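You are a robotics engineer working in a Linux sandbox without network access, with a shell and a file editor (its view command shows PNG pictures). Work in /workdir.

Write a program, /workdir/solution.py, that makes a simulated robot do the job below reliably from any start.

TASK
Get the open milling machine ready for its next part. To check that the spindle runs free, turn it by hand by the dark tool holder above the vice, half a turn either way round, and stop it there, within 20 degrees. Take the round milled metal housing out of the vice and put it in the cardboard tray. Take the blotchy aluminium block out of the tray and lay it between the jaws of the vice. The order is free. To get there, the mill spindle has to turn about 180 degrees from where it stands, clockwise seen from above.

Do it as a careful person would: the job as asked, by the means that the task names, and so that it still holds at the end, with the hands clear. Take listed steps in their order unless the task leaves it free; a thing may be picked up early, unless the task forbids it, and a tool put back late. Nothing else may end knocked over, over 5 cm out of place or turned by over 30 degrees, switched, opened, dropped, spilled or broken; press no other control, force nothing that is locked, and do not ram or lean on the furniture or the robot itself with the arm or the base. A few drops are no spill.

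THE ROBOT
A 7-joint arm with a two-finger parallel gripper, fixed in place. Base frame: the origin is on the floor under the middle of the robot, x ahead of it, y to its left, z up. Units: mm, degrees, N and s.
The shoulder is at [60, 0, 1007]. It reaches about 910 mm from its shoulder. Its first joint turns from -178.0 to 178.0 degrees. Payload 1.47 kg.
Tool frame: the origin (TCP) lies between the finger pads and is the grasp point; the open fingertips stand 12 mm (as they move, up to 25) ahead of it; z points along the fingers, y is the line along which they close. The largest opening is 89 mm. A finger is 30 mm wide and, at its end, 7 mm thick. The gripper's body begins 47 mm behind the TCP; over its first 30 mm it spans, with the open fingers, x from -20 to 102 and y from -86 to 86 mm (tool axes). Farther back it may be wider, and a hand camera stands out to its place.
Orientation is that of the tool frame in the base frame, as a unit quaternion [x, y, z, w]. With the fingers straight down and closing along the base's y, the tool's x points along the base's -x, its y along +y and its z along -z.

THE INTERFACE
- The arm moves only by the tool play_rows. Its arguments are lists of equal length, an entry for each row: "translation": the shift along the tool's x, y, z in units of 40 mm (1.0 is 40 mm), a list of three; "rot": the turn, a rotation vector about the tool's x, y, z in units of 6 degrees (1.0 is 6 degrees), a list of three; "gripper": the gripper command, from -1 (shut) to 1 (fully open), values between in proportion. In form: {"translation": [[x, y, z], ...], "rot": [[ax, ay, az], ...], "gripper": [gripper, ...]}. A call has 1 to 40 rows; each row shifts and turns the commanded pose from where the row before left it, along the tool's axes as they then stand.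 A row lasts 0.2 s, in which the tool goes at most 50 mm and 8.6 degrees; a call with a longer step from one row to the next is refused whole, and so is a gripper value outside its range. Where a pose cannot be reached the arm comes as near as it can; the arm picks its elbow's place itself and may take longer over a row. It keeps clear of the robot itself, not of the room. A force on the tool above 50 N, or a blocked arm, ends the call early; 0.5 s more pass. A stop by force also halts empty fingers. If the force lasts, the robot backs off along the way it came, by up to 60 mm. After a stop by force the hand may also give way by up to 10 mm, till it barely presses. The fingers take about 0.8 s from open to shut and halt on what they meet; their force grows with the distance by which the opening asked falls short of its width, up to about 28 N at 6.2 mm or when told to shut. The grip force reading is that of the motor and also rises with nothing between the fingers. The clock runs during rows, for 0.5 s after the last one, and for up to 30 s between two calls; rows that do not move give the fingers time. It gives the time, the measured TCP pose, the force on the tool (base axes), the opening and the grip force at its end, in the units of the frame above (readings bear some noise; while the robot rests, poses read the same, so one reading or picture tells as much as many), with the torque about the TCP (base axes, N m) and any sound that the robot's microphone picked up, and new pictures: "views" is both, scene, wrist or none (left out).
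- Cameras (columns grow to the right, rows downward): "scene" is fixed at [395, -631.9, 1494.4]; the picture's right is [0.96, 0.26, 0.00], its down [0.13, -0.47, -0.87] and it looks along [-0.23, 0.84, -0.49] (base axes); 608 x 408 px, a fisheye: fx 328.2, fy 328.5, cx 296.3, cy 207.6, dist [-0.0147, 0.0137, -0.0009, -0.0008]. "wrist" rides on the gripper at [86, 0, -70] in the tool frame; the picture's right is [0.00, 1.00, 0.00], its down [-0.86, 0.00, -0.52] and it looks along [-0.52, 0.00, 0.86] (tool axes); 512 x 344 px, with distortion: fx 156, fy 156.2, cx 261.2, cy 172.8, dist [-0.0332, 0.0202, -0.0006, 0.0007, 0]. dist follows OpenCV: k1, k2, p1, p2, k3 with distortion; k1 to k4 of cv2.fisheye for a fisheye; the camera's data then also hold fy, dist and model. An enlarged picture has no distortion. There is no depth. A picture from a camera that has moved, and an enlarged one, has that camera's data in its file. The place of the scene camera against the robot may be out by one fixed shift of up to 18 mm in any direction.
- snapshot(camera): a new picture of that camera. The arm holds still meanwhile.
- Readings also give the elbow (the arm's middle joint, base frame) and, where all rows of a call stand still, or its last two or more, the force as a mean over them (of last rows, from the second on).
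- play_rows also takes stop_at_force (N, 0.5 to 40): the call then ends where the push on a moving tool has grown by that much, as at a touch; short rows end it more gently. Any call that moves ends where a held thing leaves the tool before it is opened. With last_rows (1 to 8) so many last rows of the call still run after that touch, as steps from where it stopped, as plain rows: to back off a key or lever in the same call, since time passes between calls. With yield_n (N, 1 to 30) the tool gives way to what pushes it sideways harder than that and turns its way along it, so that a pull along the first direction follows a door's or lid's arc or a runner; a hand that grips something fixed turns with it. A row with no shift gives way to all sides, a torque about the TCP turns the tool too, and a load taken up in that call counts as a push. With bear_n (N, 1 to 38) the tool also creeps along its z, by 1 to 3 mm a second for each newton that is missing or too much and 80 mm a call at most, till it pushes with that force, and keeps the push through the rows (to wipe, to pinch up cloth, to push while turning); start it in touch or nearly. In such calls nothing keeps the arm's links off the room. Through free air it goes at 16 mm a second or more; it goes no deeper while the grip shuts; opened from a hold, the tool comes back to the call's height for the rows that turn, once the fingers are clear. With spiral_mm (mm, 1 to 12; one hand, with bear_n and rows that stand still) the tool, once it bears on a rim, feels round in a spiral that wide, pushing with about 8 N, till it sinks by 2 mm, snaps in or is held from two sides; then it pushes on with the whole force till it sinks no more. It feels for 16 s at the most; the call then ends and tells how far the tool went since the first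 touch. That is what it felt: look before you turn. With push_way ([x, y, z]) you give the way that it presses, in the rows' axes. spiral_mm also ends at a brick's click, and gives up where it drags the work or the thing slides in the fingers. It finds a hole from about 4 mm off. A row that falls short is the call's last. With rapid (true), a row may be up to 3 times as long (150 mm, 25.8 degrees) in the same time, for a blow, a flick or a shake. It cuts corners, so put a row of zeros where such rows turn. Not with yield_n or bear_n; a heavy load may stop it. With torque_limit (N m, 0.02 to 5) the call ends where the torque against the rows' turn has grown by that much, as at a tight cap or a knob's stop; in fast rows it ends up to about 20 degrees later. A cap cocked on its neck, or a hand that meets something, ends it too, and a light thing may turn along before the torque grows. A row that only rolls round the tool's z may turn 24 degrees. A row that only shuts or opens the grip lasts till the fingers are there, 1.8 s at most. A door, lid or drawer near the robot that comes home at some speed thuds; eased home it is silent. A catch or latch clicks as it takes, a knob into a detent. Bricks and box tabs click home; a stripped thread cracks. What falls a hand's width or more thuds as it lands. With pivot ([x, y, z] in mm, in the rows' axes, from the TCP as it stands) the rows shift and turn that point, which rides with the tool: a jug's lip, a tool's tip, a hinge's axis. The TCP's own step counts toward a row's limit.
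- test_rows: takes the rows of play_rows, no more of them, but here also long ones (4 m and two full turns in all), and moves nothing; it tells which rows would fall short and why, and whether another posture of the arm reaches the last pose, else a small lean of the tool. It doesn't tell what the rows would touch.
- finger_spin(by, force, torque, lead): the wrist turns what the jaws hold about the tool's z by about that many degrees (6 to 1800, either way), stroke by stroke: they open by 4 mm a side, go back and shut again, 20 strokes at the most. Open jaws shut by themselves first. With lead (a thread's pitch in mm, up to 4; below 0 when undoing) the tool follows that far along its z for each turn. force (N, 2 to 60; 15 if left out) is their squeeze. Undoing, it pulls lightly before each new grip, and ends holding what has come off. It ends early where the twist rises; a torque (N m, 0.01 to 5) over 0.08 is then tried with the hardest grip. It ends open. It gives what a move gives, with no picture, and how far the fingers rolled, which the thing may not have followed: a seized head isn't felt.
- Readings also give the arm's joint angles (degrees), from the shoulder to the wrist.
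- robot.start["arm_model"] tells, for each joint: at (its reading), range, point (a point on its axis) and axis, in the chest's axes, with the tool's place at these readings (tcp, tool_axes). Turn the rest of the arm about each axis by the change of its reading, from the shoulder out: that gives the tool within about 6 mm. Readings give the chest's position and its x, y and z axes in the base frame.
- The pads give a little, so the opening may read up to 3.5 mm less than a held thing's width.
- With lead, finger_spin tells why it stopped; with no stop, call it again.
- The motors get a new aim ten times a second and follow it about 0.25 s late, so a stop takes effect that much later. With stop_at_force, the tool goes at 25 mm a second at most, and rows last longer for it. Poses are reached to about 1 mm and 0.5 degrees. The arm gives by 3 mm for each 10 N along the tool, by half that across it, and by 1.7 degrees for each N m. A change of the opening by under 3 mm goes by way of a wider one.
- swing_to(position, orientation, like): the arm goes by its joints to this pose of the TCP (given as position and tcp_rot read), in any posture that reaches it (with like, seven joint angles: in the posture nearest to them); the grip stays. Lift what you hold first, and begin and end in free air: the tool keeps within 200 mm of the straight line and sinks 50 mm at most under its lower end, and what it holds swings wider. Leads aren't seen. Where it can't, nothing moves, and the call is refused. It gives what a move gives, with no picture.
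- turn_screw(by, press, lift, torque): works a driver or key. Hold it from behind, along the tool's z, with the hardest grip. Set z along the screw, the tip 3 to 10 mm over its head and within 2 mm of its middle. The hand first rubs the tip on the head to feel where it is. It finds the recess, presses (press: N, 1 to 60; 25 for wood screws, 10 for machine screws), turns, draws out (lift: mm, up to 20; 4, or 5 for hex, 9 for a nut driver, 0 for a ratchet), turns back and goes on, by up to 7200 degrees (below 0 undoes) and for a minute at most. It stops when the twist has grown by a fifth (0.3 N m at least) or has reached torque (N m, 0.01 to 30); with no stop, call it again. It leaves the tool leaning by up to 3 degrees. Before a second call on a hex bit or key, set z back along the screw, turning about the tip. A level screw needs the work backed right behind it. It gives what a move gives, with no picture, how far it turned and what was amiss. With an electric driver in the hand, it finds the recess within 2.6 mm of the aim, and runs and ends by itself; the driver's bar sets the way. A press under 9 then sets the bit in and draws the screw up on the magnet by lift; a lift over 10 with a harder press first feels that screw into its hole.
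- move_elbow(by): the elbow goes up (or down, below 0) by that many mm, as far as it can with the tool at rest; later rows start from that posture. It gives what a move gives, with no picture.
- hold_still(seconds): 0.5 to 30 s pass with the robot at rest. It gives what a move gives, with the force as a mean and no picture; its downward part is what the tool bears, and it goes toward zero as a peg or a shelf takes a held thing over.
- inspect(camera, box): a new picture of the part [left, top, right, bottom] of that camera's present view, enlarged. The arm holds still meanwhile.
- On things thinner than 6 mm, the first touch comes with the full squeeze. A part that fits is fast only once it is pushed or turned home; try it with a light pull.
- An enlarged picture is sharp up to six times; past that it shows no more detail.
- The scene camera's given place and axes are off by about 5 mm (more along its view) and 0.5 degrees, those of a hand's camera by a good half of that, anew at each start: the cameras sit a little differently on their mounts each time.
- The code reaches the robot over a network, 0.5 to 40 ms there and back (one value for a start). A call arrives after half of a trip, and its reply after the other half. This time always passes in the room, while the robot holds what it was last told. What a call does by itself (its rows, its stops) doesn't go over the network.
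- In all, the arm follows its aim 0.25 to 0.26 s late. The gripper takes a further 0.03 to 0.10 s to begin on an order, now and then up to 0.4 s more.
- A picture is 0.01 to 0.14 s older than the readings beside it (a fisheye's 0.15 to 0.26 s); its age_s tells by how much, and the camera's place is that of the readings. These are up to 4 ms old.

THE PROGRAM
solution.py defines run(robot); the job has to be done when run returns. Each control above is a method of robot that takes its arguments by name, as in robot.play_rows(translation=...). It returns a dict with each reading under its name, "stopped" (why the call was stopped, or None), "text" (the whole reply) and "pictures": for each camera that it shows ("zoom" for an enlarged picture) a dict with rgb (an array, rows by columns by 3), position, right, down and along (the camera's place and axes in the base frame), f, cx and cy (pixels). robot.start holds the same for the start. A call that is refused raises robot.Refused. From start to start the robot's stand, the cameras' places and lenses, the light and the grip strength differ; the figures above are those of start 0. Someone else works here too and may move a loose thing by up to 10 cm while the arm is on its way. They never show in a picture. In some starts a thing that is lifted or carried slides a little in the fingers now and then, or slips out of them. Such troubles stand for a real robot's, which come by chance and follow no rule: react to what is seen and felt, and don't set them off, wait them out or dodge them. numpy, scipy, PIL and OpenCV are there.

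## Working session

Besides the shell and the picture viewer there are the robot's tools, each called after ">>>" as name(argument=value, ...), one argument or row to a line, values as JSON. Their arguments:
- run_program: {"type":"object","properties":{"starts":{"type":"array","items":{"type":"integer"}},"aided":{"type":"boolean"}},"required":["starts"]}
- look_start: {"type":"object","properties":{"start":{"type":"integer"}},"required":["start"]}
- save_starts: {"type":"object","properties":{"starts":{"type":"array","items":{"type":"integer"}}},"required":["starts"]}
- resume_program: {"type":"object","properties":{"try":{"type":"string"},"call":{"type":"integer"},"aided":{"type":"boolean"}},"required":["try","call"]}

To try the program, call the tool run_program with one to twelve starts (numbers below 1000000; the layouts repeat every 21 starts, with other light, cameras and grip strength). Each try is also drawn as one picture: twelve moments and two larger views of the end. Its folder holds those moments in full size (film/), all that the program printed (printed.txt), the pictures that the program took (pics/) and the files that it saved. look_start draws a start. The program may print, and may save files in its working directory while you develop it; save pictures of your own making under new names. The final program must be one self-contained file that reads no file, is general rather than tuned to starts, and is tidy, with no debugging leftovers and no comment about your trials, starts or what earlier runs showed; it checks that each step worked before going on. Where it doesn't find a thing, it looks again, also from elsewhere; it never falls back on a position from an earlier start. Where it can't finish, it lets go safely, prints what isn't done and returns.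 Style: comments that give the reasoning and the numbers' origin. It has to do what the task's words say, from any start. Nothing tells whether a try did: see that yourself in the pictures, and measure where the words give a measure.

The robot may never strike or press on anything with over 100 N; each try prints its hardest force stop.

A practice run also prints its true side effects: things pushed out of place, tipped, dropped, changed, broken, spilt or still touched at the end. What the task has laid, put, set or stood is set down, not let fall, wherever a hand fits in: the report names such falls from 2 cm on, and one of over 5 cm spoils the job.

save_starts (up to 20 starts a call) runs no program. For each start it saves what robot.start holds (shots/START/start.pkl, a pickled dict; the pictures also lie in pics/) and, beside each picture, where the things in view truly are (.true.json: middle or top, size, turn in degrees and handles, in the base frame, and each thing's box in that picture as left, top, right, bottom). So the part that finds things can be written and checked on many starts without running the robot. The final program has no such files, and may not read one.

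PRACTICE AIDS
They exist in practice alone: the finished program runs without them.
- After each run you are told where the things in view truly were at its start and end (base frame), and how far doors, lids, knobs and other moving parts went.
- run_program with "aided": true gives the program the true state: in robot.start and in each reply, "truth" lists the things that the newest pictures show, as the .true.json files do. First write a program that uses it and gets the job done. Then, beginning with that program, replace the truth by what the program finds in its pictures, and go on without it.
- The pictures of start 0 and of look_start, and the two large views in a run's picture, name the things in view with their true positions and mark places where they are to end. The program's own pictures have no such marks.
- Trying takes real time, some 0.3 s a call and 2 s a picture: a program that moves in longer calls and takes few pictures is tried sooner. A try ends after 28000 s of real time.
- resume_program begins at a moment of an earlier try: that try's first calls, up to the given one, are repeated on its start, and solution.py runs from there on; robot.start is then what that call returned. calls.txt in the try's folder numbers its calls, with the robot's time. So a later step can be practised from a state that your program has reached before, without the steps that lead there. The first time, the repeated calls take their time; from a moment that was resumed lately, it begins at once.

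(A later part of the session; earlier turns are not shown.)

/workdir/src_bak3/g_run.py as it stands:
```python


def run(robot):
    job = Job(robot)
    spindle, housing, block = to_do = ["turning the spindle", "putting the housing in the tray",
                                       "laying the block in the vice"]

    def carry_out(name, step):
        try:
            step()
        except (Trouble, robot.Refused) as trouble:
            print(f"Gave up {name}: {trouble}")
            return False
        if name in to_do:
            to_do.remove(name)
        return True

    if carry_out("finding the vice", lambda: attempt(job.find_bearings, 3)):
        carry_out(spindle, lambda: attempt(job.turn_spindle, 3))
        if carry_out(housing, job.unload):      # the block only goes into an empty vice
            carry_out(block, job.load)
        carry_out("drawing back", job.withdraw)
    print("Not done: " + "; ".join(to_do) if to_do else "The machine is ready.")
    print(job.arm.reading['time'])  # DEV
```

```bash
cd /workdir && wc -l src/*.py && cat src/f_job.py
```

```text
  205 src/a_head.py
  129 src/b_vice.py
  176 src/c_parts.py
  114 src/d_other.py
  163 src/e_arm.py
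  680 src/f_job.py
   23 src/g_run.py
 1490 total


# ---------------------------------------------------------------- the job

TRAVEL_HEIGHT = 85.0        # of the TCP over the vice's bed: a part clears the bench's things, the hand the cutter
NEAREST = 250.0             # with the TCP nearer to the shoulder, the arm folds against the robot's body
HALF_TURN = 180.0
# The fingers work the holder between these directions, counted from straight into the machine:
# farther left they meet the coolant nozzle, farther right the wrist runs out of travel.
STROKE_FROM, STROKE_TO = 6.0, -24.0
HOLDER_OPENING = 49.0       # clears the 40 mm nut and still passes the nozzle
# Places (in the vice's frame), directions and leans from which the vice's screws are sighted.
VICE_VIEWS = (((-60, -40, 70), 45, 30), ((-70, 30, 70), -35, 25), ((-70, 0, 70), 0, 22))


def attempt(step, times):
    """Run a step until it goes through.  A part that has slipped must first be found again."""
    for left in reversed(range(times)):
        try:
            return step()
        except Trouble as trouble:
            if not left or isinstance(trouble, Slipped):
                raise
            print(f"Trying again: {trouble}")


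@dataclass
class Grasp:
    pose: Frame             # of the tool
    width: float            # of the part between the fingers
    opening: float          # of the fingers on their way down


class Job:
    """The steps of the job, with what has been learnt about the room so far."""

    def __init__(self, robot):
        self.arm = Arm(robot)
        self.vice = self.nut = self.tray = self.tray_glimpse = None
        self.spot = None        # a free place in the tray
        self.things = []        # and the places in it that are taken
        self.lookouts = []      # poses, each with its view of the surroundings before anything was carried
        self.changes = []       # what has changed in these views since
        self.parts = {}         # where each part was last seen lying
        self.taken_at = None    # the tool's pose when it took the part that it holds
        self.in_hand = None     # that part's frame in the tool's axes
        self.set_down = False   # whether that part came down by hand, as against falling
        self.blocked = []       # grasps on the way to which the hand touched something
        self.side = -1          # to which a part on its edge was last leant: 1 is right
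        self.turned = 0.0       # clockwise

    # ---- finding the vice and the tray

    def vantages(self):
        """Stay, then roll the camera round the hand, then do the same from a lower place."""
        arm = self.arm
        for lower in (False, True):
            roll = arm.reading["joint angles"][6]
            if lower:
                arm.swing(arm.bearing(arm.pose.origin), TUCKED, roll)
            yield
            step = -np.copysign(70.0, roll)
            while abs(arm.reading["joint angles"][6] + step) < 165:
                arm.move(Frame(arm.pose.origin, arm.pose.axes @ turn(UP * step)))
                yield

    def survey(self):
        """Get a first sight of the vice and the tray, without leaving the free room near the robot."""
        self.vice = None
        for _ in self.vantages():
            view = self.arm.snapshot()
            patches = cardboard_patches(view, np.mean(WORK_HEIGHTS))
            if patches:
                self.tray_glimpse = patches[0].mean(0)
            for near in [] if self.vice else blue_patches(view)[:3]:
                self.vice = recognise_vice(self.arm.zoom(near, 160), near)
                if self.vice:
                    break
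            if self.vice and self.tray_glimpse is not None:
                return
        if not self.vice:
            raise Trouble("the vice was not found")

    def measure_vice(self):
        """Sight the vice from five sides, which also tells how the camera sits on the hand."""
        arm, sightings = self.arm, []

        def sight():
            view = arm.zoom(self.vice.at(-20, 0, JAW_HEIGHT), 80)
            found = track_vice(view, self.vice)
            if found:
                self.vice = found
                sightings.append((view.picture, view.project(screws_of(found))))
            return found

        arm.swing(arm.bearing(arm.pose.origin), TUCKED, arm.reading["joint angles"][6])
        self.get_ready()
        if not sight():
            raise Trouble("the vice was not confirmed from nearer by")
        # A slanting view tells the camera's offset along its own axis from the vice's height.  It
        # straightens the wrist, which flips unless the hand keeps to the arm's own plane.
        bearing = arm.bearing(arm.pose.origin)
        arm.move(Frame(self.vice.origin - 40 * heading(bearing) + 50 * UP, pointing(bearing, 60)))
        sight()
        self.get_ready()
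        for place, azimuth, lean in VICE_VIEWS:
            arm.move(Frame(self.vice.at(place), pointing(self.vice.azimuth + azimuth, lean)))
            sight()
        self.get_ready()
        vice, mount_error, misfit = calibrate(sightings, self.vice)
        print('vice', np.round(vice.origin, 1), round(vice.azimuth, 1), len(sightings), round(misfit, 2))  # DEV
        if len(sightings) < 4 or misfit > 1.0:
            raise Trouble("the sightings of the vice do not agree")
        self.vice, arm.mount_error = vice, mount_error

    def find_bearings(self):
        self.survey()
        self.measure_vice()

    def get_ready(self):
        self.arm.swing(self.arm.bearing(self.vice.origin), READY)

    def look_at_tray(self):
        """Measure the tray from above, where the whole of it shows, and choose a free place in it."""
        arm = self.arm
        for aside in (0, 0, 0, 20, -20, 0):
            azimuth = self.tray.frame.azimuth if self.tray else arm.bearing(self.tray_glimpse)
            above = Frame.level(self.tray_glimpse, azimuth).at(-90, aside, 0)
            self.travel(Frame(above, pointing(azimuth, LEAN)).at_height(self.travel_height + 60))
            view = arm.snapshot()
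            tray = find_tray(view, self.vice.origin[2])
            if tray:
                self.tray, self.tray_glimpse = tray, tray.frame.origin
                # Only from over its middle line do both long walls show up to the rim.
                along, across, _ = tray.frame.local(above)
                if abs(along + 90) < 60 and abs(across) < 30 and abs(wrap(tray.frame.azimuth - azimuth)) < 12:
                    print('tray', np.round(self.vice.local(tray.frame.origin)), round(tray.length))  # DEV
                    spot = free_spot(view, tray)
                    self.spot, self.things = self.spot if spot is None else spot, things_in(view, tray)
                    print('things', [np.round(self.vice.local(t)).tolist() for t in self.things])  # DEV
                    return
            elif patches := cardboard_patches(view, self.vice.origin[2]):
                self.tray_glimpse = patches[0].mean(0)
        raise Trouble("the tray could not be measured")

    # ---- the spindle

    def sight_spindle(self, near, half):
        return sight_cutter(self.arm.zoom(near - UP * 20, half), near)

    def holder_pose(self, azimuth, standoff):
        """The fingers point 20 degrees upward at the nut, so that the camera stays clear of the spindle's nose."""
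        return Frame(self.nut - pointing(azimuth, 110)[:, 2] * standoff, pointing(azimuth, 110))

    def rising_poses(self, point):
        """The way up to a point over the vice, in the arm's own plane so that the wrist does not flip."""
        bearing = self.arm.bearing(point)
        return [Frame(point - heading(bearing) * back - UP * down, pointing(bearing, lean))
                for back, down, lean in ((110, 110, 65), (80, 40, 95))]

    def find_holder(self):
        """Look for the cutter over the vice, then fix its axis from both ends of the stroke."""
        for height in (325, 265, 205):
            near = self.vice.at(0, 0, height)
            self.arm.move(*self.rising_poses(near))
            sightings = [self.sight_spindle(near, 70)]
            if sightings[0]:
                break
        else:
            raise Trouble("the cutter was not found")
        self.nut = nut_centre(sightings, near)
        self.arm.move(self.holder_pose(self.arm.bearing(near), 50))
        for direction in (STROKE_TO, STROKE_FROM):
            self.arm.move(self.holder_pose(self.vice.azimuth + direction, 50))
            sightings.append(self.sight_spindle(self.nut, 45))
            if not sightings[-1]:
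                raise Trouble("the cutter was lost from view")
            self.nut = nut_centre(sightings, near)
        print('nut', np.round(self.vice.local(self.nut)))  # DEV

    def swing_round_nut(self, angle):
        """Turn the hand about the spindle's axis; gives how far it really went."""
        start, count = self.arm.pose, int(abs(angle) / 3.9) + 1
        self.arm.move(*(start.swung(self.nut, angle * (i + 1) / count) for i in range(count)))
        return wrap(azimuth_of(self.arm.pose.axes[:, 1]) - azimuth_of(start.axes[:, 1]))

    def work_holder(self):
        """Turn the nut stroke by stroke.  The hand's own turn is the measure, the flutes are the check."""
        arm, start = self.arm, self.holder_pose(self.vice.azimuth + STROKE_FROM, 14)
        if arm.move(start, touch=10):
            raise Trouble("the fingers touched something beside the tool holder")
        before, seen = self.sight_spindle(self.nut, 35), self.turned
        for _ in range(12):
            if HALF_TURN - self.turned < 4:
                print('turned', round(self.turned), round(seen))  # DEV
                return
            if abs(arm.grip(0) - 2 * NUT_RADIUS) > 4:
                raise Trouble("the fingers did not close on the tool holder")
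            stroke = -self.swing_round_nut(-min(STROKE_FROM - STROKE_TO, HALF_TURN - self.turned))
            self.turned += stroke
            arm.grip(HOLDER_OPENING)
            self.swing_round_nut(stroke)
            after = self.sight_spindle(self.nut, 35)
            seen += wrap(before.turn - after.turn, 360 / FLUTES) if before and after else stroke
            before = after
            if self.turned - seen > 22:     # the flutes are good to 15 degrees: the fingers have slid
                self.turned = seen
        raise Trouble("the spindle does not follow the hand")

    def turn_spindle(self):
        arm = self.arm
        arm.grip(HOLDER_OPENING)
        self.nut = None
        try:
            self.find_holder()
            self.work_holder()
        finally:
            arm.grip(HOLDER_OPENING)
            if self.nut is not None:
                arm.move(self.holder_pose(azimuth_of(arm.pose.axes[:, 2]), 50),
                         self.holder_pose(arm.bearing(self.nut), 50), *self.rising_poses(self.nut)[::-1])
            self.get_ready()

    # ---- getting about

    @property
    def travel_height(self):
        return self.vice.origin[2] + TRAVEL_HEIGHT

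    def route(self, start, end):
        """Frames on the way from one to another, about 12 degrees round the shoulder apart."""
        arm = self.arm
        sweep = wrap(arm.bearing(end.origin) - arm.bearing(start.origin))
        rotation, way = turn_between(start.axes, end.axes), []
        for t in np.linspace(0, 1, int(abs(sweep) / 12) + 2):
            # The chord runs too near the shoulder and the arc about it too near the machine's door.
            chord = (1 - t) * start.origin + t * end.origin
            curve = ((1 - t) * start.swung(arm.shoulder, t * sweep).origin
                     + t * end.swung(arm.shoulder, (t - 1) * sweep).origin)
            way.append(Frame(0.4 * chord + 0.6 * curve, start.axes @ turn(t * rotation)))
        return way

    def drawn_in(self, pose):
        """The nearest pose within the lane from vice to tray: no farther out or round, and facing outward."""
        arm, far_end = self.arm, self.vice.origin if self.tray_glimpse is None else self.tray_glimpse
        lane = [frame.origin for frame in self.route(self.vice, Frame(far_end, self.vice.axes))]
        bearing = arm.bearing(pose.origin)
        angles, radii = np.transpose(sorted((wrap(arm.bearing(p) - bearing), arm.distance(p)) for p in lane))
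        bearing += np.clip(0, angles[0], angles[-1])
        place = arm.shoulder + heading(bearing) * min(arm.distance(pose.origin), np.interp(0, angles, radii))
        azimuth = bearing + np.clip(wrap(pose.azimuth - bearing), -28, 28)
        return Frame(place, pointing(azimuth, LEAN)).at_height(self.travel_height)

    def mind_elbow(self):
        """A swing lifts the hand on its way: none is made with a part in it, or under the cutter."""
        if not self.arm.carrying and not self.over_vice(self.arm.pose.origin):
            self.arm.untwist()

    def travel(self, goal):
        """Go to a pose by way of the travel height."""
        arm = self.arm
        start, end = arm.pose.at_height(self.travel_height), goal.at_height(self.travel_height)
        if np.linalg.norm(start.origin - end.origin) > 60:
            self.mind_elbow()
            way = [*self.route(self.drawn_in(start), self.drawn_in(end)), end]
            if arm.carrying and self.over_vice(goal.origin):    # nothing stands high there: come in low
                way = [pose for pose in way if not self.over_vice(pose.origin)]
            arm.move(start, *way, goal)
        else:
            arm.move(arm.pose.at_height(max(arm.pose.origin[2], goal.origin[2])), goal)

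    def lookout(self, bearing):
        """A pose well clear of everything, from which the camera looks down on a wide stretch."""
        return self.arm.pose_at([bearing, *READY, 0.0])

    def obstacles(self, place, but):
        """What the hand at a place must keep off, as a frame and two opposite corners for each box."""
        gap, side = JAW_GAP / 2, JAW_WIDTH / 2
        boxes = [(self.vice, (-gap - FIXED_JAW_DEPTH, -side, 0), (-gap, side, JAW_HEIGHT)),
                 (self.vice, (gap, -side, 0), (gap + MOVING_JAW_DEPTH, side, JAW_HEIGHT)),
                 (self.vice, (-75, -side, -70), (150, side, 0)),        # its body and screw
                 (self.vice, (-40, -78, -70), (55, 78, -45)),           # its clamps
                 (self.vice, (-75, -600, -130), (150, 300, -80))]       # the table, less 15 mm left to the touch
        if self.nut is not None:
            spindle = Frame(self.nut, self.vice.axes)
            # The thin cutter could slip between the points on the hand: it is made as thick as its nut.
            boxes += [(spindle, (-20, -20, -58), (20, 20, 0)), (spindle, (-30, -30, -15), (30, 30, 150))]
        if self.tray:
            x, y, z = self.tray.length / 2, TRAY_WIDTH / 2, TRAY_DEPTH
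            walls = [((-x, y, -z), (x, y + 40, z)), ((-x, -y - 40, -z), (x, -y, z)),
                     ((x, -y, -z), (x + 40, y, z)), ((-x - 40, -y, -z), (-x, y, z))]
< truncated lines 300-437 >
...             continue
            self.travel(pose.at_height(self.travel_height))
            width = FULL_OPENING if arm.move(pose, touch=4) else arm.grip(0)
            print('tip', aside, np.round(self.vice.local(pose.origin)), width, arm.reading['time'])  # DEV
            if 10 < width < 35:             # held by its faces
                self.lean_over(rest, outward)
                place = rest
            arm.grip(FULL_OPENING)
            arm.move(arm.pose.at_height(self.travel_height), speed=100.0)
            if width < 35:                  # else it was met by its rim: try from another side
                break
        return place

    def lean_over(self, rest, outward):
        """Put a part that is held on edge down at 40 degrees: from 25 on, its weight topples it."""
        arm = self.arm
        # A fingertip inside the cup holds it aslant, so what fails to one side is next tried to the other.
        self.side = -self.side
        # The part's foot comes 30 mm to one side of the TCP and must be on the vice's bed; the
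        # hand leans to the other and must keep off the tray's wall.
        place = rest + self.side * heading(outward + 90) * (15 if self.tray.holds(rest) else -10)
        tilted = Frame(place + UP * 75, turn(self.side * 40 * heading(outward)) @ pointing(outward, LEAN))
        with suppress(Trouble):             # the look that follows tells what came of it
            arm.move(arm.pose.moved(UP * 25), tilted, speed=100.0)
            arm.move(tilted.moved(-UP * 35), touch=3)
            arm.move(arm.pose.moved(UP * 5))        # room for the lower finger to open
        print('laid', self.side, np.round(self.vice.local(arm.pose.origin)), arm.width, arm.reading['time'])  # DEV

    def hiding_places(self, point):
        """Where a part last seen at a point may lie: places, each with a range of heights for its support."""
        bed, floor = self.vice.origin[2], self.tray.frame.origin[2]
        in_vice, in_tray = (bed - 12, bed + 30), (floor - 12, floor + 30)
        if self.tray.holds(point):
            self.look_at_tray()
            yield self.tray.frame.at(self.tray.frame.local(point)[0], 0, 0), in_tray
        elif self.over_vice(point):
            yield self.vice.origin, in_vice
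        # A lost part may roll far, and come to rest anywhere from the door's sill to the jaws' tops.
        for place in self.changed_places(point):
            yield place, (bed - 145, bed + 25)
        for _ in range(2):          # the second round finds what the first has upset
            # One that is back where it began shows no change.
            self.look_at_tray()
            for place in self.things:
                yield place, in_tray
            yield self.vice.origin, in_vice
            # One that has come to stand on its edge is only recognised once it lies flat again.
            stands = [(place, self.spot, in_tray) for place in self.things]
            stands += [(self.vice.at(*offset, 0), self.vice.origin, in_vice)
                       for offset in ((0, 0), (0, 25), (0, -25), (20, 0), (-20, 0))]
            for place, rest, heights in sorted(stands, key=lambda stand: np.linalg.norm(stand[1] - point)):
                yield self.tip_over(place, rest), heights

    def search(self, part, point):
        """Find a part at or about a point, looking from several places; gives how it rests and its frame."""
        self.parts.pop(part.name, None)
        for place, heights in self.hiding_places(point):
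            if not self.look_down_on(place):
                continue
            stances = [part]
            if self.surely_astray(place):
                stances += [stance for stance in ON_EDGE if stance.name == part.name]
            found, _, stance = max(((*self.scan(stance, place, heights), stance) for stance in stances),
                                   key=lambda result: result[1])
            found = found and self.confirm(stance, found)
            if found:
                self.parts[part.name] = found
                print('found', part.name, stance.height, np.round(self.vice.local(found.origin)), round(wrap(found.azimuth - self.vice.azimuth)), 'tilt', round(np.degrees(np.arccos(found.axes[2, 2]))), round(find_part.score, 2), 't', self.arm.reading['time'])  # DEV
                return stance, found
        raise Trouble(f"the {part.name} was not found")

    # ---- taking a part

    def leans_at(self, point):
        """The hand's leans, the best first.  More lean reaches farther and keeps under the spindle's head."""
        if self.vice.local(point)[0] > -200:
            return LEAN, 45
        # Among things that have not been measured, an upright hand is the least in the way.
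        return (LEAN, 10, 45) if self.tray.holds(point) else (10, LEAN, 45)

    def grasps(self, part, frame):
        """Ways of taking a part, each with a cost; the best has the fingertips 3 mm over its support."""
        bearing, support = self.arm.bearing(frame.origin), frame.at(part.underside)[:, 2].min()
        for azimuth in frame.azimuth + np.arange(0, 360, part.grip_step):
            if abs(wrap(azimuth - bearing)) > 115:
                continue
            approach = Frame.level(frame.origin, azimuth).at_height(support)
            along, across, _ = approach.local(frame.at(part.edges[:, :3])).T
            across = across[np.abs(along) < 22]                 # what comes between the fingers
            width, middle = np.ptp(across), (across.min() + across.max()) / 2
            if width < NARROWEST_HOLD:
                continue
            askew = abs(np.degrees(np.arcsin(frame.axes[:, 2] @ approach.axes[:, 1])))
            cost = abs(wrap(azimuth - bearing)) + 5 * abs(width - part.grip_width) + 8 * max(askew - 5, 0)
            for rank, lean in enumerate(self.leans_at(frame.origin)):
                axes = pointing(azimuth, lean)
                failures = sum(np.linalg.norm(pose.origin - frame.origin) < 40
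                               and np.linalg.norm(turn_between(pose.axes, axes)) < 19 for pose in self.blocked)
                # The fingers' lowest corners go beside the part's middle: there they hold it deepest,
                # and it has no lever to swing on.
                for lift, ahead, margin in product((0, 3, 7), (0, 6, -6, 12), (9.0, 4.5)):
                    place = approach.at(ahead, middle, 3 + lift) - axes @ [-15, 0, finger_reach(width)]
                    yield (cost + 40 * rank + 200 * failures + 10 * lift + 6 * abs(ahead) + 8 * (9 - margin),
                           Grasp(Frame(place, axes), width, min(width + 2 * margin, FULL_OPENING)))

    def plan_grasp(self, part, frame):
        """The cheapest grasp for which the hand has room, open and shut; sets the fingers for it."""
        for _, grasp in sorted(self.grasps(part, frame), key=lambda item: item[0]):
            if self.has_room(grasp.pose, [grasp.opening, grasp.width], but=part.name):
                self.arm.opening = grasp.opening
                return grasp
        raise Trouble(f"the fingers have no room round the {part.name}")

    def pick(self, part, frame):
        arm, grasp = self.arm, self.plan_grasp(part, frame)
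        self.blocked.append(grasp.pose)             # until it has proved good
        for pose in (grasp.pose.at_height(self.travel_height), grasp.pose.moved(UP * 40)):
            self.mind_elbow()
            if arm.move(pose, touch=8):
                raise Trouble(f"the hand touched something on its way to the {part.name}")
        # A last look from close by: it is sharper, and shows if the part has been moved meanwhile.
        self.blocked.pop()
        seen = self.look_again(part, frame)
        if not seen:
            raise Trouble(f"the {part.name} is no longer where it was seen")
        way = seen.origin - arm.eye
        frame = Frame(arm.eye + way * (frame.origin - arm.eye)[2] / way[2], seen.axes)
        grasp = self.plan_grasp(part, frame)
        self.blocked.append(grasp.pose)
        # The deepest grip is the safest: feel for the support.
        if not arm.move(grasp.pose.moved(UP * 30), grasp.pose.moved(UP * 2), touch=8):
            arm.move(grasp.pose.moved(-UP * 14), speed=8.0, touch=3)
        print('  stop', np.round(self.vice.local(arm.pose.origin)), round(wrap(arm.pose.azimuth - self.vice.azimuth)), round(np.degrees(np.arccos(-arm.pose.axes[2, 2]))), 'dz', round(arm.pose.origin[2] - grasp.pose.origin[2], 1))  # DEV
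        if arm.pose.origin[2] > grasp.pose.origin[2] + 10:
            raise Trouble(f"the hand touched something on its way to the {part.name}")
        # Rise by 1.5 mm and by as much as the fingertips come down in closing; a standing part is
        # held higher up, about its middle.
        closing = (finger_reach(grasp.width) - finger_reach(grasp.opening)) * grasp.pose.axes[2, 2]
        higher = UP * max(part.height / 2 - 11, 0)
        arm.move(arm.pose.moved(UP * (1.5 - closing) + higher))
        if not part.grip_width - 15 < arm.grip(0) < grasp.width + 4:
            raise Trouble(f"the fingers did not close on the {part.name}")
        print('grasp', np.round(self.vice.local(arm.pose.origin)), round(wrap(arm.pose.azimuth - self.vice.azimuth)), arm.width, round(find_part.score, 2), 'dz', round(arm.pose.origin[2] - grasp.pose.origin[2], 1))  # DEV
        self.blocked.pop()
        self.taken_at, self.in_hand, arm.carrying = arm.pose, grasp.pose.moved(higher).relative(frame), True
        del self.parts[part.name]
        arm.move(arm.pose.moved(UP * 25), speed=70.0)

    # ---- setting a part down

    def resting_pose(self, part, place, azimuth):
        """The tool's pose at which the part rests on a place, as level as the hand can lean."""
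        upward = pointing(azimuth, LEAN) @ self.in_hand.axes[:, 2]
        axes = pointing(azimuth, LEAN + np.clip(np.degrees(np.arcsin(upward @ heading(azimuth))), -5, 15))
        underside = self.in_hand.at(part.underside) @ axes.T
        middle = axes @ self.in_hand.at(0, 0, -part.height)
        return Frame(place - [*middle[:2], underside[:, 2].min()], axes)

    def lower(self, pose, clear):
        """Bring the part to a clear height over a pose, then gently down; gives how much higher it stopped."""
        arm = self.arm
        self.travel(pose.moved(UP * clear))
        if not arm.move(pose.moved(UP * 12), touch=4):
            self.set_down = True            # from here, it is in its place even if it slips
            if not arm.move(pose.moved(-UP * 20), speed=12.0, touch=4):
                raise Trouble("nothing was felt under the part")
        print('touch', round(arm.pose.origin[2] - pose.origin[2], 1))  # DEV
        return arm.pose.origin[2] - pose.origin[2]

    def release(self):
        self.arm.grip(min(self.arm.width + 16, FULL_OPENING))
        self.arm.move(self.arm.pose.moved(UP * 30), speed=100.0)

    def lower_into_tray(self, part):
        # The way down is felt from over the rim, in case the tray has been moved.  The floor's
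        # height is seen to within 8 mm; a touch much higher is on the rim or on the block.
        for _ in range(3):
            if self.lower(self.resting_pose(part, self.spot, self.tray.frame.azimuth), TRAY_DEPTH + 18) < 17:
                return
            self.look_at_tray()
        raise Trouble(f"the {part.name} met something above the tray's floor")

    def lower_into_vice(self, part):
        skew = wrap(azimuth_of(pointing(0, LEAN) @ self.in_hand.axes[:, 0]), 90)
        pose = self.resting_pose(part, self.vice.origin, self.vice.azimuth - skew)
        if self.lower(pose, JAW_HEIGHT + 22) > JAW_HEIGHT + 12:      # on a jaw, it is taken up again
            raise Trouble(f"the {part.name} met something above the jaws")

    def lies_in_tray(self, part, frame):
        return (self.tray is not None and self.tray.holds(frame.origin)
                and self.tray.frame.local(frame.origin)[2] < part.height + 14)

    def lies_in_vice(self, part, frame):
        along, across, _ = self.vice.local(frame.at(part.edges[:, :3])).T
        return (np.abs(along).max() < JAW_GAP / 2 + 2 and np.abs(across).max() < JAW_WIDTH / 2 + 2
                and abs(self.vice.local(frame.origin)[2] - part.height) < 0.5 * JAW_HEIGHT)

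    def let_go(self):
        """Empty the hand and lift it clear; a part is set down where it was taken up."""
        arm = self.arm
        if arm.carrying:
            with suppress(Slipped):
                self.lower(self.taken_at, self.travel_height - self.taken_at.origin[2])
        if arm.pose.origin[2] < self.travel_height - 5:
            if arm.opening == 0:
                self.release()
            arm.move(arm.pose.at_height(self.travel_height), speed=100.0)
        arm.grip(FULL_OPENING)

    def transfer(self, part, point, lower_into, in_place):
        """Find a part, move it, and look that it lies right; after a mishap, start from where it then is."""
        arm, self.set_down = self.arm, False
        for tries_left in reversed(range(12)):
            stance, frame = self.search(part, point)
            # A part that fell into its place is taken up and set down properly, while tries are left.
            if in_place(part, frame) and (self.set_down or tries_left < 6):
                return
            point, self.set_down = frame.origin, False
            try:
                self.pick(stance, frame)
                # A part on its edge goes to the tray first, where there is room to tip it over.
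                (lower_into if stance is part else self.lower_into_tray)(stance)
                self.release()
                point, self.set_down = arm.pose.origin, True
            except Trouble as trouble:
                print(f"Trying again: {trouble}")
                if isinstance(trouble, Slipped):
                    point = arm.pose.origin
                    print('at', np.round(self.vice.local(point)))  # DEV
            self.let_go()
            if not self.set_down:
                self.withdraw()
        raise Trouble(f"the {part.name} could not be moved")

    def unload(self):
        self.note_surroundings()
        attempt(self.look_at_tray, 2)
        if self.spot is None:
            raise Trouble("there is no free place in the tray")
        self.transfer(HOUSING, self.vice.at(0, 0, HOUSING.height), self.lower_into_tray, self.lies_in_tray)

    def load(self):
        housing = self.parts.get(HOUSING.name)
        if self.taken_at is None or housing and self.over_vice(housing.origin):
            raise Trouble("the vice has not been emptied")
        self.transfer(BLOCK, self.tray.frame.origin, self.lower_into_vice, self.lies_in_vice)

    def withdraw(self):
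        """Get clear of everything with an empty, open hand, and bring back an elbow that has wandered."""
        self.let_go()
        self.travel(self.lookout(self.arm.bearing(self.vice.origin)))
        self.get_ready()
```

```bash
cd /workdir && sed -n 296,440p src/f_job.py && cat src/g_run.py
```

```text
            if part.name != but and part.name in self.parts:
                boxes.append((self.parts[part.name], part.underside.min(0), part.edges[:, :3].max(0)))
        return boxes

    def clearance(self, pose, shape, but=None):
        """The least distance from points on the hand to an obstacle."""
        points = pose.at(shape)
        gaps = [np.maximum(0, np.maximum(low - frame.local(points), frame.local(points) - high))
                for frame, low, high in self.obstacles(pose.origin, but)]
        return np.linalg.norm(gaps, axis=-1).min()

    def has_room(self, pose, openings, but=None):
        """Whether the hand fits in at a pose, and on its way between there and the lane."""
        shape = np.vstack([hand_shape(opening) for opening in openings])
        if not self.arm.reaches(pose) or self.clearance(pose, shape, but) <= 1.5:
            return False
        # Higher up, the wrist comes near the spindle, which the lightest rub would turn.
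        above = pose.at_height(self.travel_height)
        lane = self.drawn_in(above)
        return all(self.clearance(above.towards(lane, share), shape, but) > 1.5 for share in np.linspace(0, 1, 6))

    # ---- finding a part

    def look_down_on(self, point):
        """Bring the camera over a point, or as near to that as the room and the arm's reach allow."""
        arm, bearing = self.arm, self.arm.bearing(point)
        for back in CAMERA_AHEAD + np.arange(0, 200, 20):
            place = arm.shoulder + heading(bearing) * max(arm.distance(point) - back, NEAREST)
            pose = Frame(place, pointing(bearing, LEAN)).at_height(self.travel_height)
            if arm.reaches(pose) and self.clearance(pose, hand_shape(FULL_OPENING)) > 15:
                self.travel(self.drawn_in(pose))
                if arm.move(pose, touch=8):         # beyond the route, the way is felt
                    arm.move(arm.pose.moved(-40 * heading(bearing)))
                return True
        return False

    def examine(self, part, top, half, spread):
        """The best frame and its fit for a part whose top is near a point (half a width, a spread in height)."""
        view = self.arm.zoom(top, half + 43)
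        found, fit = find_part(view, part, top, half, (top[2] - spread, top[2] + spread))
        print('  examine', self.arm.reading['time'], np.round(self.vice.local(top)), half, round(fit, 2))  # DEV
        return (found, fit) if found and self.may_be_ours(part, found) else (None, 0.0)

    def look_again(self, part, frame):
        """A part just seen, or None.  It may fit less well now, for chance seldom strikes twice in one place."""
        found, fit = self.examine(part, frame.origin, 15, 22)
        return found if fit > part.least_fit - 0.1 else None

    def over_vice(self, point):
        return np.linalg.norm((point - self.vice.origin)[:2]) < 150 and point[2] > self.vice.origin[2]

    def may_be_ours(self, part, frame):
        """More blocks are stacked by the tray, and the console shows a housing: these were there before."""
        if self.tray.holds(frame.origin) or self.over_vice(frame.origin):
            return True
        # Bright metal on a bright bench may show by one of its sides alone.
        sides_of_part = frame.at(part.underside + UP * part.height / 2)
        return bool(self.changes) and novelty(self.changes, sides_of_part[None]).max() > LEAST_NOVELTY

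    def surely_astray(self, place):
        """Whether something has beyond doubt come to rest at a place outside the vice and the tray."""
        return (bool(self.changes) and not self.tray.holds(place) and not self.over_vice(place + UP * 12)
                and novelty(self.changes, (place + UP * 12)[None, None]).max() > SURE_NOVELTY)

    def scan(self, part, place, heights):
        """The frame and fit of a part at or about a place.  Unless it is plainly there, a wide view gives guesses."""
        top, heights = place + UP * part.height, np.add(heights, part.height)
        best, tested = self.examine(part, top, 35, 12), []
        if best[1] < SURE_FIT:
            view = self.arm.zoom(top, 135)
            for guess in outline_guesses(view, part, top, 100, heights):
                pixel = view.project(guess.origin)
                fresh = all(np.linalg.norm(pixel - other) > 10 for other in tested)
                if best[1] < SURE_FIT and len(tested) < 8 and fresh and self.may_be_ours(part, guess):
                    tested.append(pixel)
                    spread = 0.08 * (view.position - guess.origin)[2]      # a guess's size is good to 8 %
                    best = max(best, self.examine(part, guess.origin, 12, spread), key=lambda found: found[1])
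        return best if best[1] > part.least_fit else (None, 0.0)

    def confirm(self, part, first):
        """Look again from 70 mm away.  That rules out chance, and the lines of sight cross at the true height."""
        arm, eye, place = self.arm, self.arm.eye, self.arm.pose.origin
        arm.move(arm.pose.moved(heading(arm.bearing(place)) * (-70 if arm.distance(place) > NEAREST + 70 else 70)))
        second = self.look_again(part, first)
        if not second:
            return None
        ways = np.column_stack([first.origin - eye, arm.eye - second.origin])
        shares = np.linalg.lstsq(ways, arm.eye - eye, rcond=None)[0]
        print('  confirm', round(find_part.score, 2), 'miss', round(np.linalg.norm(eye + ways @ shares - arm.eye), 1), 'dz', round((shares[0] - 1) * ways[2, 0], 1))  # DEV
        if np.linalg.norm(eye + ways @ shares - arm.eye) > 3 or np.abs(shares - 1).max() > 0.15:
            return None
        return Frame(eye + ways[:, 0] * shares[0], first.axes)

    def view_from(self, pose):
        """A picture that can be taken again just so, with the fingers too in the same place."""
        self.arm.opening = FULL_OPENING
        self.travel(pose)
        self.arm.move(pose)         # takes out the error of the long way
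        return self.arm.snapshot()

    def note_surroundings(self):
        """Take pictures from the vice round to the tray, against which a lost part will show."""
        if self.tray_glimpse is None:
            raise Trouble("the tray was not found")
        arm = self.arm
        # Only the first keeps back, for the spindle; from over the route itself nothing on it is hidden.
        # Beyond 520 mm the upper arm would have to tip forward.
        poses = [self.lookout(arm.bearing(self.vice.origin))]
        for bearing in np.linspace(arm.bearing(self.vice.origin), arm.bearing(self.tray_glimpse), 4)[1:]:
            farthest = Frame.level(arm.shoulder + heading(bearing) * 520, bearing)
            poses.append(self.drawn_in(farthest).at_height(poses[0].origin[2]))
        self.lookouts = [(pose, self.view_from(pose)) for pose in poses]

    def changed_places(self, point):
        """Take the pictures of the surroundings again; gives the places about a point that now look different."""
        self.changes = []
        for pose, before in self.lookouts:
            view = self.view_from(pose)
            self.changes.append((view, change_between(before, view)))
        plans = [Plan(Frame.level([*point[:2], self.vice.origin[2] + height], 0), 450, 5.0)
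                 for height in range(-120, 41, 20)]
        scores = np.array([novelty(self.changes, plan.points) for plan in plans])
        print('changes', [(*np.round(self.vice.local(plans[scores[:, r, c].argmax()].place(c, r))).astype(int).tolist(), round(float(v), 2)) for c, r, v in peaks(scores.max(0), LEAST_NOVELTY, 15, 7)])  # DEV
        return [plans[scores[:, row, column].argmax()].place(column, row) - UP * 12
                for column, row, _ in peaks(scores.max(0), LEAST_NOVELTY, 15, 7)]

    def tip_over(self, place, rest):
        """Feel for a part on its edge at a place and lay it down at another; gives where to look next."""
        arm, outward = self.arm, self.tray.frame.azimuth if self.tray.holds(place) else self.vice.azimuth
        for aside in (0, 90, -90, 55, -55):
            # The fingertips close 28 mm up: a lying part is 19 mm high at most, a standing one 50 at least.
            pose = Frame(place + UP * 57, pointing(outward + aside, LEAN))
            if abs(wrap(pose.azimuth - arm.bearing(place))) > 115 or not self.has_room(pose, [FULL_OPENING]):
                continue
            self.travel(pose.at_height(self.travel_height))
            width = FULL_OPENING if arm.move(pose, touch=4) else arm.grip(0)
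            print('tip', aside, np.round(self.vice.local(pose.origin)), width, arm.reading['time'])  # DEV
            if 10 < width < 35:             # held by its faces
                self.lean_over(rest, outward)
                place = rest
            arm.grip(FULL_OPENING)
            arm.move(arm.pose.at_height(self.travel_height), speed=100.0)
            if width < 35:                  # else it was met by its rim: try from another side
                break
        return place


def run(robot):
    job = Job(robot)
    to_do = ["finding the vice", "turning the spindle", "putting the housing in the tray",
             "laying the block in the vice", "drawing the hand back"]
    bearings, spindle, housing, block, hand = to_do

    def carry_out(name, step):
        try:
            step()
        except (Trouble, robot.Refused) as trouble:
            print(f"Gave up {name}: {trouble}")
            return False
        to_do.remove(name)
        return True

    if carry_out(bearings, lambda: attempt(job.find_bearings, 3)):
        carry_out(spindle, lambda: attempt(job.turn_spindle, 3))
        carry_out(housing, job.unload)
        carry_out(block, job.load)
        carry_out(hand, job.withdraw)
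    print("Not done: " + "; ".join(to_do) if to_do else "The machine is ready.")
```

```bash
cd /workdir && cat src/a_head.py src/c_parts.py
```

```text
"""Get the milling machine ready: turn the spindle, unload the vice, load it.

Everything is found with the hand camera.  Lengths are in mm and angles in
degrees, in the base frame unless said otherwise.  The sizes below describe the
things themselves and serve to recognise them; no place is assumed.
"""
from contextlib import suppress
from dataclasses import dataclass
from itertools import combinations, product

import cv2
import numpy as np
from scipy import fft, ndimage
from scipy.optimize import least_squares
from scipy.spatial.transform import Rotation

UP = np.array([0.0, 0.0, 1.0])

# The vice, in its own frame: origin on the bed midway between the jaws, first
# axis from the fixed jaw to the moving one, second axis to the left.
JAW_GAP, JAW_WIDTH, JAW_HEIGHT = 70.0, 100.0, 10.0
FIXED_JAW_DEPTH, MOVING_JAW_DEPTH = 36.0, 42.0
SCREW_SPACING, SCREW_RADIUS = 60.0, 4.5     # two dark hex sockets in the fixed jaw
SCREW_SETBACK = 52.0                        # from the middle of the gap
WORK_HEIGHTS = (820.0, 1060.0)              # range in which a work surface is sought

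TRAY_WIDTH, TRAY_DEPTH = 200.0, 49.0        # inside
CUTTER_RADIUS, FLUTES, FLUTE_LEAD = 5.0, 3, 54.4    # a 30 degree helix advances 54.4 mm a turn
NUT_RADIUS, NUT_GRIP_HEIGHT = 20.0, 15.0    # the tool holder's lowest ring, 25 mm high
FAINT_EDGE = 0.05                           # an edge changes the brightness by 5 % a mm or more
SURE_FIT = 0.8                              # chance lines seldom follow this share of a part's outline
LEAST_NOVELTY = 0.15                        # share of changed pixels; grain and glints stay mostly below it
SURE_NOVELTY = 0.7                          # and never cover as much as this


class Trouble(Exception):
    """A step that cannot be completed."""


class Slipped(Trouble):
    """The part has left the fingers."""


# ---------------------------------------------------------------- geometry

def heading(azimuth):
    """Level unit vector that points towards an azimuth."""
    a = np.radians(azimuth)
    return np.array([np.cos(a), np.sin(a), 0.0])


def azimuth_of(vector):
    return float(np.degrees(np.arctan2(vector[1], vector[0])))


def wrap(angle, period=360.0):
    return (angle + period / 2) % period - period / 2


def turn(rotation_vector):
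    """Rotation matrix of a rotation vector in degrees."""
    return Rotation.from_rotvec(rotation_vector, degrees=True).as_matrix()


def turn_between(first, second):
    """Rotation vector (degrees, in the first frame's axes) from one frame to another."""
    return Rotation.from_matrix(first.T @ second).as_rotvec(degrees=True)


def pointing(azimuth, lean):
    """Tool axes: fingers leaning from straight down towards an azimuth, camera on top."""
    c, s = np.cos(np.radians(lean)), np.sin(np.radians(lean))
    x, z = heading(azimuth) * c + UP * s, heading(azimuth) * s - UP * c
    return np.column_stack([x, np.cross(z, x), z])


@dataclass
class Frame:
    """A place with a set of axes."""
    origin: np.ndarray
    axes: np.ndarray

    @classmethod
    def level(cls, origin, azimuth):
        return cls(np.array(origin, float), turn(UP * azimuth))

    @property
    def azimuth(self):
        return azimuth_of(self.axes[:, 0])

    def at(self, *local):
        """Base coordinates of one point given as x, y, z or of an array of points."""
        local = np.asarray(local if len(local) == 3 else local[0], float)
        return self.origin + local @ self.axes.T

    def local(self, points):
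        return (np.asarray(points, float) - self.origin) @ self.axes

    def relative(self, other):
        """Another frame as this one sees it."""
        return Frame(self.local(other.origin), self.axes.T @ other.axes)

    def moved(self, shift):
        return Frame(self.origin + shift, self.axes)

    def at_height(self, height):
        return self.moved(UP * (height - self.origin[2]))

    def towards(self, other, share):
        """The frame at a share of the straight way to another."""
        return Frame(self.origin + share * (other.origin - self.origin),
                     self.axes @ turn(share * turn_between(self.axes, other.axes)))

    def swung(self, centre, angle):
        """The frame turned about the upright line through a point."""
        return Frame(centre + turn(UP * angle) @ (self.origin - centre), turn(UP * angle) @ self.axes)


# ---------------------------------------------------------------- pictures

class View:
    """A picture with its camera, corrected by the mount's error (shift, then turn)."""

    def __init__(self, picture, mount_error=np.zeros(6)):
        self.picture = picture
        self.rgb = picture["rgb"]
        axes = np.column_stack([picture[name] for name in ("right", "down", "along")])
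        self.position = np.asarray(picture["position"], float) + axes @ mount_error[:3]
        self.axes = axes @ turn(mount_error[3:])
        self.focal = np.array([picture["f"], picture.get("fy", picture["f"])])
        self.centre = np.array([picture["cx"], picture["cy"]])
        self.dist = np.asarray(picture.get("dist", np.zeros(5)), float)

    def project(self, points):
        """Pixels of points; those over 70 degrees off the axis land outside the picture."""
        local = (np.asarray(points, float) - self.position) @ self.axes
        seen = local[..., 2] > 0.34 * np.linalg.norm(local, axis=-1)
        x, y = (local[..., i] / np.where(seen, local[..., 2], np.inf) for i in (0, 1))
        k1, k2, p1, p2, k3 = self.dist
        r2 = x * x + y * y
        radial = 1 + r2 * (k1 + r2 * (k2 + r2 * k3))
        bent = np.stack([x * radial + 2 * p1 * x * y + p2 * (r2 + 2 * x * x),
                         y * radial + 2 * p2 * x * y + p1 * (r2 + 2 * y * y)], -1)
        return np.where(seen[..., None], bent * self.focal + self.centre, -1e4)

    def ray(self, pixel):
        ideal = (np.asarray(pixel, float) - self.centre) / self.focal
        x, y = cv2.undistortPoints(ideal.reshape(1, 1, 2), np.eye(3), self.dist).ravel()
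        way = self.axes @ [x, y, 1.0]
        return way / np.linalg.norm(way)

    def on_level(self, way, height):
        """Where a line of sight meets the level plane at a height."""
        return self.position + way * (height - self.position[2]) / way[2]

    def sample(self, points, image=None):
        """Values of an image (the picture by default) at a 2-D array of points; NaN outside."""
        image = np.asarray(self.rgb if image is None else image, np.float32)
        pixels = self.project(points).astype(np.float32)
        values = cv2.remap(image, pixels, None, cv2.INTER_LINEAR, borderMode=cv2.BORDER_REPLICATE)
        size = np.array(image.shape[1::-1])
        values[((pixels < 0) | (pixels > size - 1)).any(-1)] = np.nan
        return values

    def log_colours(self):
        """Logarithms of the colours, in which a contrast is the same in any light."""
        return np.log(self.rgb.astype(np.float32) + 12.0)

    def shade(self):
        return self.log_colours().mean(2)

    def tints(self):
        """Log of red and of green over blue.  Most of the room is grey, so the median is the colour cast."""
        colours = cv2.GaussianBlur(self.log_colours(), (0, 0), 1.0)
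        tints = colours[..., :2] - colours[..., 2:]
        return tints - np.median(tints, (0, 1))


class Plan:
    """A square patch of a plane, on which pictures are rectified to true scale."""

    def __init__(self, frame, half, step):
        self.frame, self.step = frame, step
        self.middle = int(half / step)
        ticks = np.arange(-self.middle, self.middle + 1) * step
        x, y = np.meshgrid(ticks, ticks)
        self.points = frame.at(np.stack([x, y, np.zeros_like(x)], -1))

    def place(self, column, row):
        return self.frame.at((column - self.middle) * self.step, (row - self.middle) * self.step, 0)


def shifted(image, dx, dy):
    """The image's values at an offset from each pixel."""
    move = np.float32([[1, 0, -dx], [0, 1, -dy]])
    return cv2.warpAffine(image, move, image.shape[::-1], borderMode=cv2.BORDER_REPLICATE)


def peaks(score, least, spacing, most):
    """Columns, rows and values of the best local maxima."""
    score = np.nan_to_num(score, nan=-np.inf)
    top = (score >= ndimage.maximum_filter(score, spacing)) & (score > least)
    found = sorted(zip(score[top], *np.nonzero(top)), reverse=True)[:most]
    return [(column, row, value) for value, row, column in found]



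# ---------------------------------------------------------------- the loose parts

def arc(centre, radius, gap=0.0, depth=0.0):
    """Points and normals on a circle about a place on the first axis; the gap is where lug and cup join."""
    count = int(np.radians(360 - gap) * radius / 2.5)
    angles = gap / 2 + (360 - gap) * (np.arange(count) + 0.5) / count + (180 if centre else 0)
    normals = np.array([heading(a) for a in angles])
    return np.hstack([np.array([centre, 0, -depth]) + radius * normals, normals])


def sides(half_length, half_width, start, end):
    """Points and normals on a rectangle's sides, from start to end mm beyond each corner."""
    rows = []
    for azimuth, distance, half in zip((0, 90, 180, 270), (half_length, half_width) * 2,
                                       (half_width, half_length) * 2):
        for along in np.arange(half + end, max(half + start, 0), -3.0):
            rows += [np.r_[distance * heading(azimuth) + along * heading(azimuth + way), heading(azimuth)]
                     for way in (90, -90)]
    return np.array(rows)


def roller(along, depth, radius, angles, end):
    """Points and normals on a 17 mm wide cylinder on its side: on both faces, and across one end (1 or -1)."""
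    rims = [(along + radius * np.sin(a), 8.5 * side, radius * np.cos(a) - depth, 0, side, 0)
            for a in np.radians(angles) for side in (1, -1)]
    return np.array(rims + [(along + end * radius, y, -depth, end, 0, 0) for y in range(-7, 8, 2)])


@dataclass
class Part:
    """A part in one way of resting, in a frame whose origin is the middle of its top."""
    name: str
    height: float
    edges: np.ndarray       # a row of place and normal for each point where an edge shows from above
    blanks: np.ndarray      # the same for points where none should: this rules out chance lines
    symmetry: int           # the least turn that leaves the outline the same
    least_fit: float        # a fit below this is taken for chance
    grip_step: int          # the hand may come from every so many degrees round the part
    grip_width: float       # the width across which it is best held

    @property
    def underside(self):
        return self.edges[:, :3] * [1, 1, 0] - UP * self.height


def block_on_face(length, width, height, least_fit):
    """The block's top is plain and its edges end at its corners."""
    x, y = length / 2, width / 2
    blanks = [sides(x, y, 3, 12)] + [sides(x - d, y - d, -40, 0)[::3] for d in np.arange(4, y - 4, 3)]
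    return Part("block", height, sides(x, y, -40, -2), np.vstack(blanks),
                symmetry=180, least_fit=least_fit, grip_step=90, grip_width=length)


BLOCK = block_on_face(64, 56, 19, least_fit=0.7)
# The housing is a cup, 50 mm across, with a bore in its floor and a pierced lug on its side.
# Inside it all edges run round the bore.
HOUSING = Part("housing", 17.0,
               np.vstack([arc(0, 25.2, gap=30), arc(0, 4.9, depth=8.0), arc(34, 7.1, gap=90), arc(34, 4.4)]),
               np.array([np.r_[r * heading(a), heading(a + 90)]
                         for r in range(6, 25, 2) for a in range(r, 360, 20)]),
               symmetry=360, least_fit=0.6, grip_step=10, grip_width=50.4)
# After a fall a part may stand on its edge, the housing propped up by its lug.  From above it is
# then a mere bar, which chance lines follow more easily.
ON_EDGE = [block_on_face(64, 19, 56, least_fit=0.8), block_on_face(56, 19, 64, least_fit=0.8),
           Part("housing", 50.4, np.vstack([roller(0, 25.2, 25.2, range(-66, 67, 6), -1),
                                            roller(28.8, 43.3, 7.1, range(0, 61, 30), 1)]),
                np.vstack([sides(26, 8.5, 12, 24), sides(12, 2, -12, 0), sides(12, 4, -12, 0)]),
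                symmetry=360, least_fit=0.7, grip_step=90, grip_width=61.0)]


def flat(vectors):
    """The first two coordinates as complex numbers."""
    return vectors[:, 0] + 1j * vectors[:, 1]


def edge_field(view, plan):
    """Edges on a plan as complex numbers: the angle is twice the normal's, the size tends to 1."""
    colours = cv2.GaussianBlur(view.sample(plan.points, view.log_colours()), (0, 0), 0.8 / plan.step)
    down, right = np.gradient(colours, plan.step, axis=(0, 1))
    squares = np.nan_to_num(right + 1j * down) ** 2
    return (squares.mean(2) / (np.abs(squares).mean(2) + FAINT_EDGE ** 2)).astype(np.complex64)


def outline_guesses(view, part, near, half, height_range):
    """Level frames at which a part's outline runs along edges of the picture, the best first."""
    plan = Plan(Frame.level(near, 0), half + 50, 1.0)
    field = edge_field(view, plan)
    spectrum = fft.fft2(field, [fft.next_fast_len(len(field))] * 2)
    marks = np.vstack([part.edges, part.blanks])
    weights = np.r_[np.full(len(part.edges), 1 / len(part.edges)),
                    np.full(len(part.blanks), -0.5 / len(part.blanks))]
    inner = np.linalg.norm(plan.points - near, axis=-1) <= half

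    # On the plan, a part that lies nearer to the camera looks larger.  Steps of 3 % in size and
    # 4 degrees in turn keep the outline within the 1 mm or so over which an edge is spread.
    low, high = np.log((view.position[2] - near[2]) / (view.position[2] - np.array(height_range)))
    azimuths, guesses = np.arange(0, part.symmetry, 4), []
    # What lies below the part's top is seen drawn towards the camera's foot, by this share of the way.
    drawn, foot = marks[:, 2] / (marks[:, 2] - (view.position - near)[2]), complex(*(view.position - near)[:2])
    for scale in np.exp(np.linspace(low, high, 2 + int((high - low) / 0.03))):
        matches = []
        for spin in np.exp(1j * np.radians(azimuths)):
            cells = np.round(((1 - drawn) * flat(marks) * spin * scale + drawn * foot) / plan.step)
            template = np.zeros_like(spectrum)
            np.add.at(template, (cells.imag.astype(int), cells.real.astype(int)),
                      weights * (flat(marks[:, 3:]) * spin) ** 2)
            matches.append(fft.ifft2(spectrum * fft.fft2(template).conj()).real[:len(field), :len(field)])
        for column, row, value in peaks(np.max(matches, 0) * inner, 0.15, 9, 4):
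            origin = view.position + (plan.place(column, row) - view.position) / scale
            azimuth = azimuths[np.argmax([match[row, column] for match in matches])]
            guesses.append((value, Frame.level(origin, azimuth)))
    return [frame for _, frame in sorted(guesses, key=lambda item: -item[0])]


def fit_outline(view, part, frame, outermost):
    """Draw a part's outline onto the nearest edges; gives its frame and how well it fits (up to 1)."""
    colours = cv2.GaussianBlur(view.log_colours(), (0, 0), 1.0)
    for reach in (3.0, 2.5, 2.0, 1.5, 1.2, 1.0, 1.0):
        offsets = np.linspace(-reach, reach, 25)
        points, normals = frame.at(part.edges[:, :3]), part.edges[:, 3:] @ frame.axes.T
        probes = points[:, None] + offsets[:, None] * normals[:, None]
        slope = np.gradient(view.sample(probes, colours), offsets, axis=1)
        slope = np.nan_to_num(np.sqrt((slope ** 2).mean(2)))
        liking = slope * (1 - 0.5 * (offsets / reach) ** 2)
        if outermost and reach > 1.5:
            crests = slope == ndimage.maximum_filter1d(slope, 3, axis=1, mode="constant", cval=np.inf)
            clear = slope > np.maximum(FAINT_EDGE, 0.4 * slope.max(1, keepdims=True))
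            liking = liking + crests * clear * 10 * (offsets + 2 * reach)
        found = np.arange(len(probes)), liking.argmax(1)
        seen = np.clip(slope[found] / FAINT_EDGE - 0.5, 0, 1)

        # Each point belongs in the plane through the camera and the edge found beside it.
        planes = np.cross(probes[found] - view.position, np.cross(frame.axes[:, 2], normals))
        planes /= np.linalg.norm(planes, axis=1, keepdims=True)
        gaps = ((view.position - points) * planes).sum(1)
        weight = seen / (1 + (2 * gaps / reach) ** 2)
        slopes = np.hstack([planes, np.cross(points - frame.origin, planes)]) * weight[:, None]
        # Tilt shows but weakly from above: lying level counts like an edge 12 mm from the middle.
        levelling = 12.0 * np.cross(frame.axes[:, 2], UP)[:2]
        step = np.linalg.lstsq(np.vstack([slopes, 12.0 * np.eye(6)[3:5], 0.05 * np.eye(6)]),
                               np.r_[gaps * weight, levelling, np.zeros(6)], rcond=None)[0]
        frame = Frame(frame.origin + step[:3], turn(np.degrees(step[3:])) @ frame.axes)

    plan = Plan(frame, 50, 1.0)
    cells = part.blanks[:, 1::-1].T / plan.step + plan.middle
    stray = ndimage.map_coordinates(edge_field(view, plan), cells, order=1) / flat(part.blanks[:, 3:]) ** 2
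    fit_outline.parts = seen.mean(), np.mean(np.abs(gaps) < 0.5), np.mean(np.abs(gaps) < 0.8), np.clip(stray.real, 0, 1).mean()  # DEV
    return frame, float(np.mean(seen * (np.abs(gaps) < 0.5)) - np.clip(stray.real, 0, 1).mean())


def find_part(view, part, near, half, height_range):
    """The best frame and its fit for a part with its top within half a width of a point and a range of heights."""
    # A rim has two edges close together, so each guess is also fitted to the outermost ones.
    fits = [fit_outline(view, part, guess, outermost)
            for guess in outline_guesses(view, part, near, half, height_range)[:5] for outermost in (False, True)]
    fits = [fit for fit in fits if height_range[0] - 3 < fit[0].origin[2] < height_range[1] + 3]
    find_part.score = max([fit[1] for fit in fits], default=0)  # DEV
    return max(fits, key=lambda fit: fit[1], default=(None, 0.0))


def change_between(before, after):
    """Round each pixel, the share that differs from an earlier picture taken from the same pose."""
    # Only detail counts, for the arm's soft shadows come and go.
    old, new = (cv2.GaussianBlur(view.shade(), (0, 0), 0.8) - cv2.GaussianBlur(view.shade(), (0, 0), 12)
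                for view in (before, after))
    # Poses repeat to 1 mm and 0.5 degrees, which is 2 pixels; a part is some 20 pixels across.
    excess = np.maximum(new - ndimage.maximum_filter(old, 5), ndimage.minimum_filter(old, 5) - new)
    return cv2.GaussianBlur(np.float32(excess > 1.6 * FAINT_EDGE), (0, 0), 5)


def novelty(changes, points):
    """How surely something has come or gone at a 2-D array of points: it must show in two views."""
    shares = np.sort([np.nan_to_num(view.sample(points, share)) for view, share in changes], 0)
    return np.sqrt(shares[-1] * shares[-2])
```

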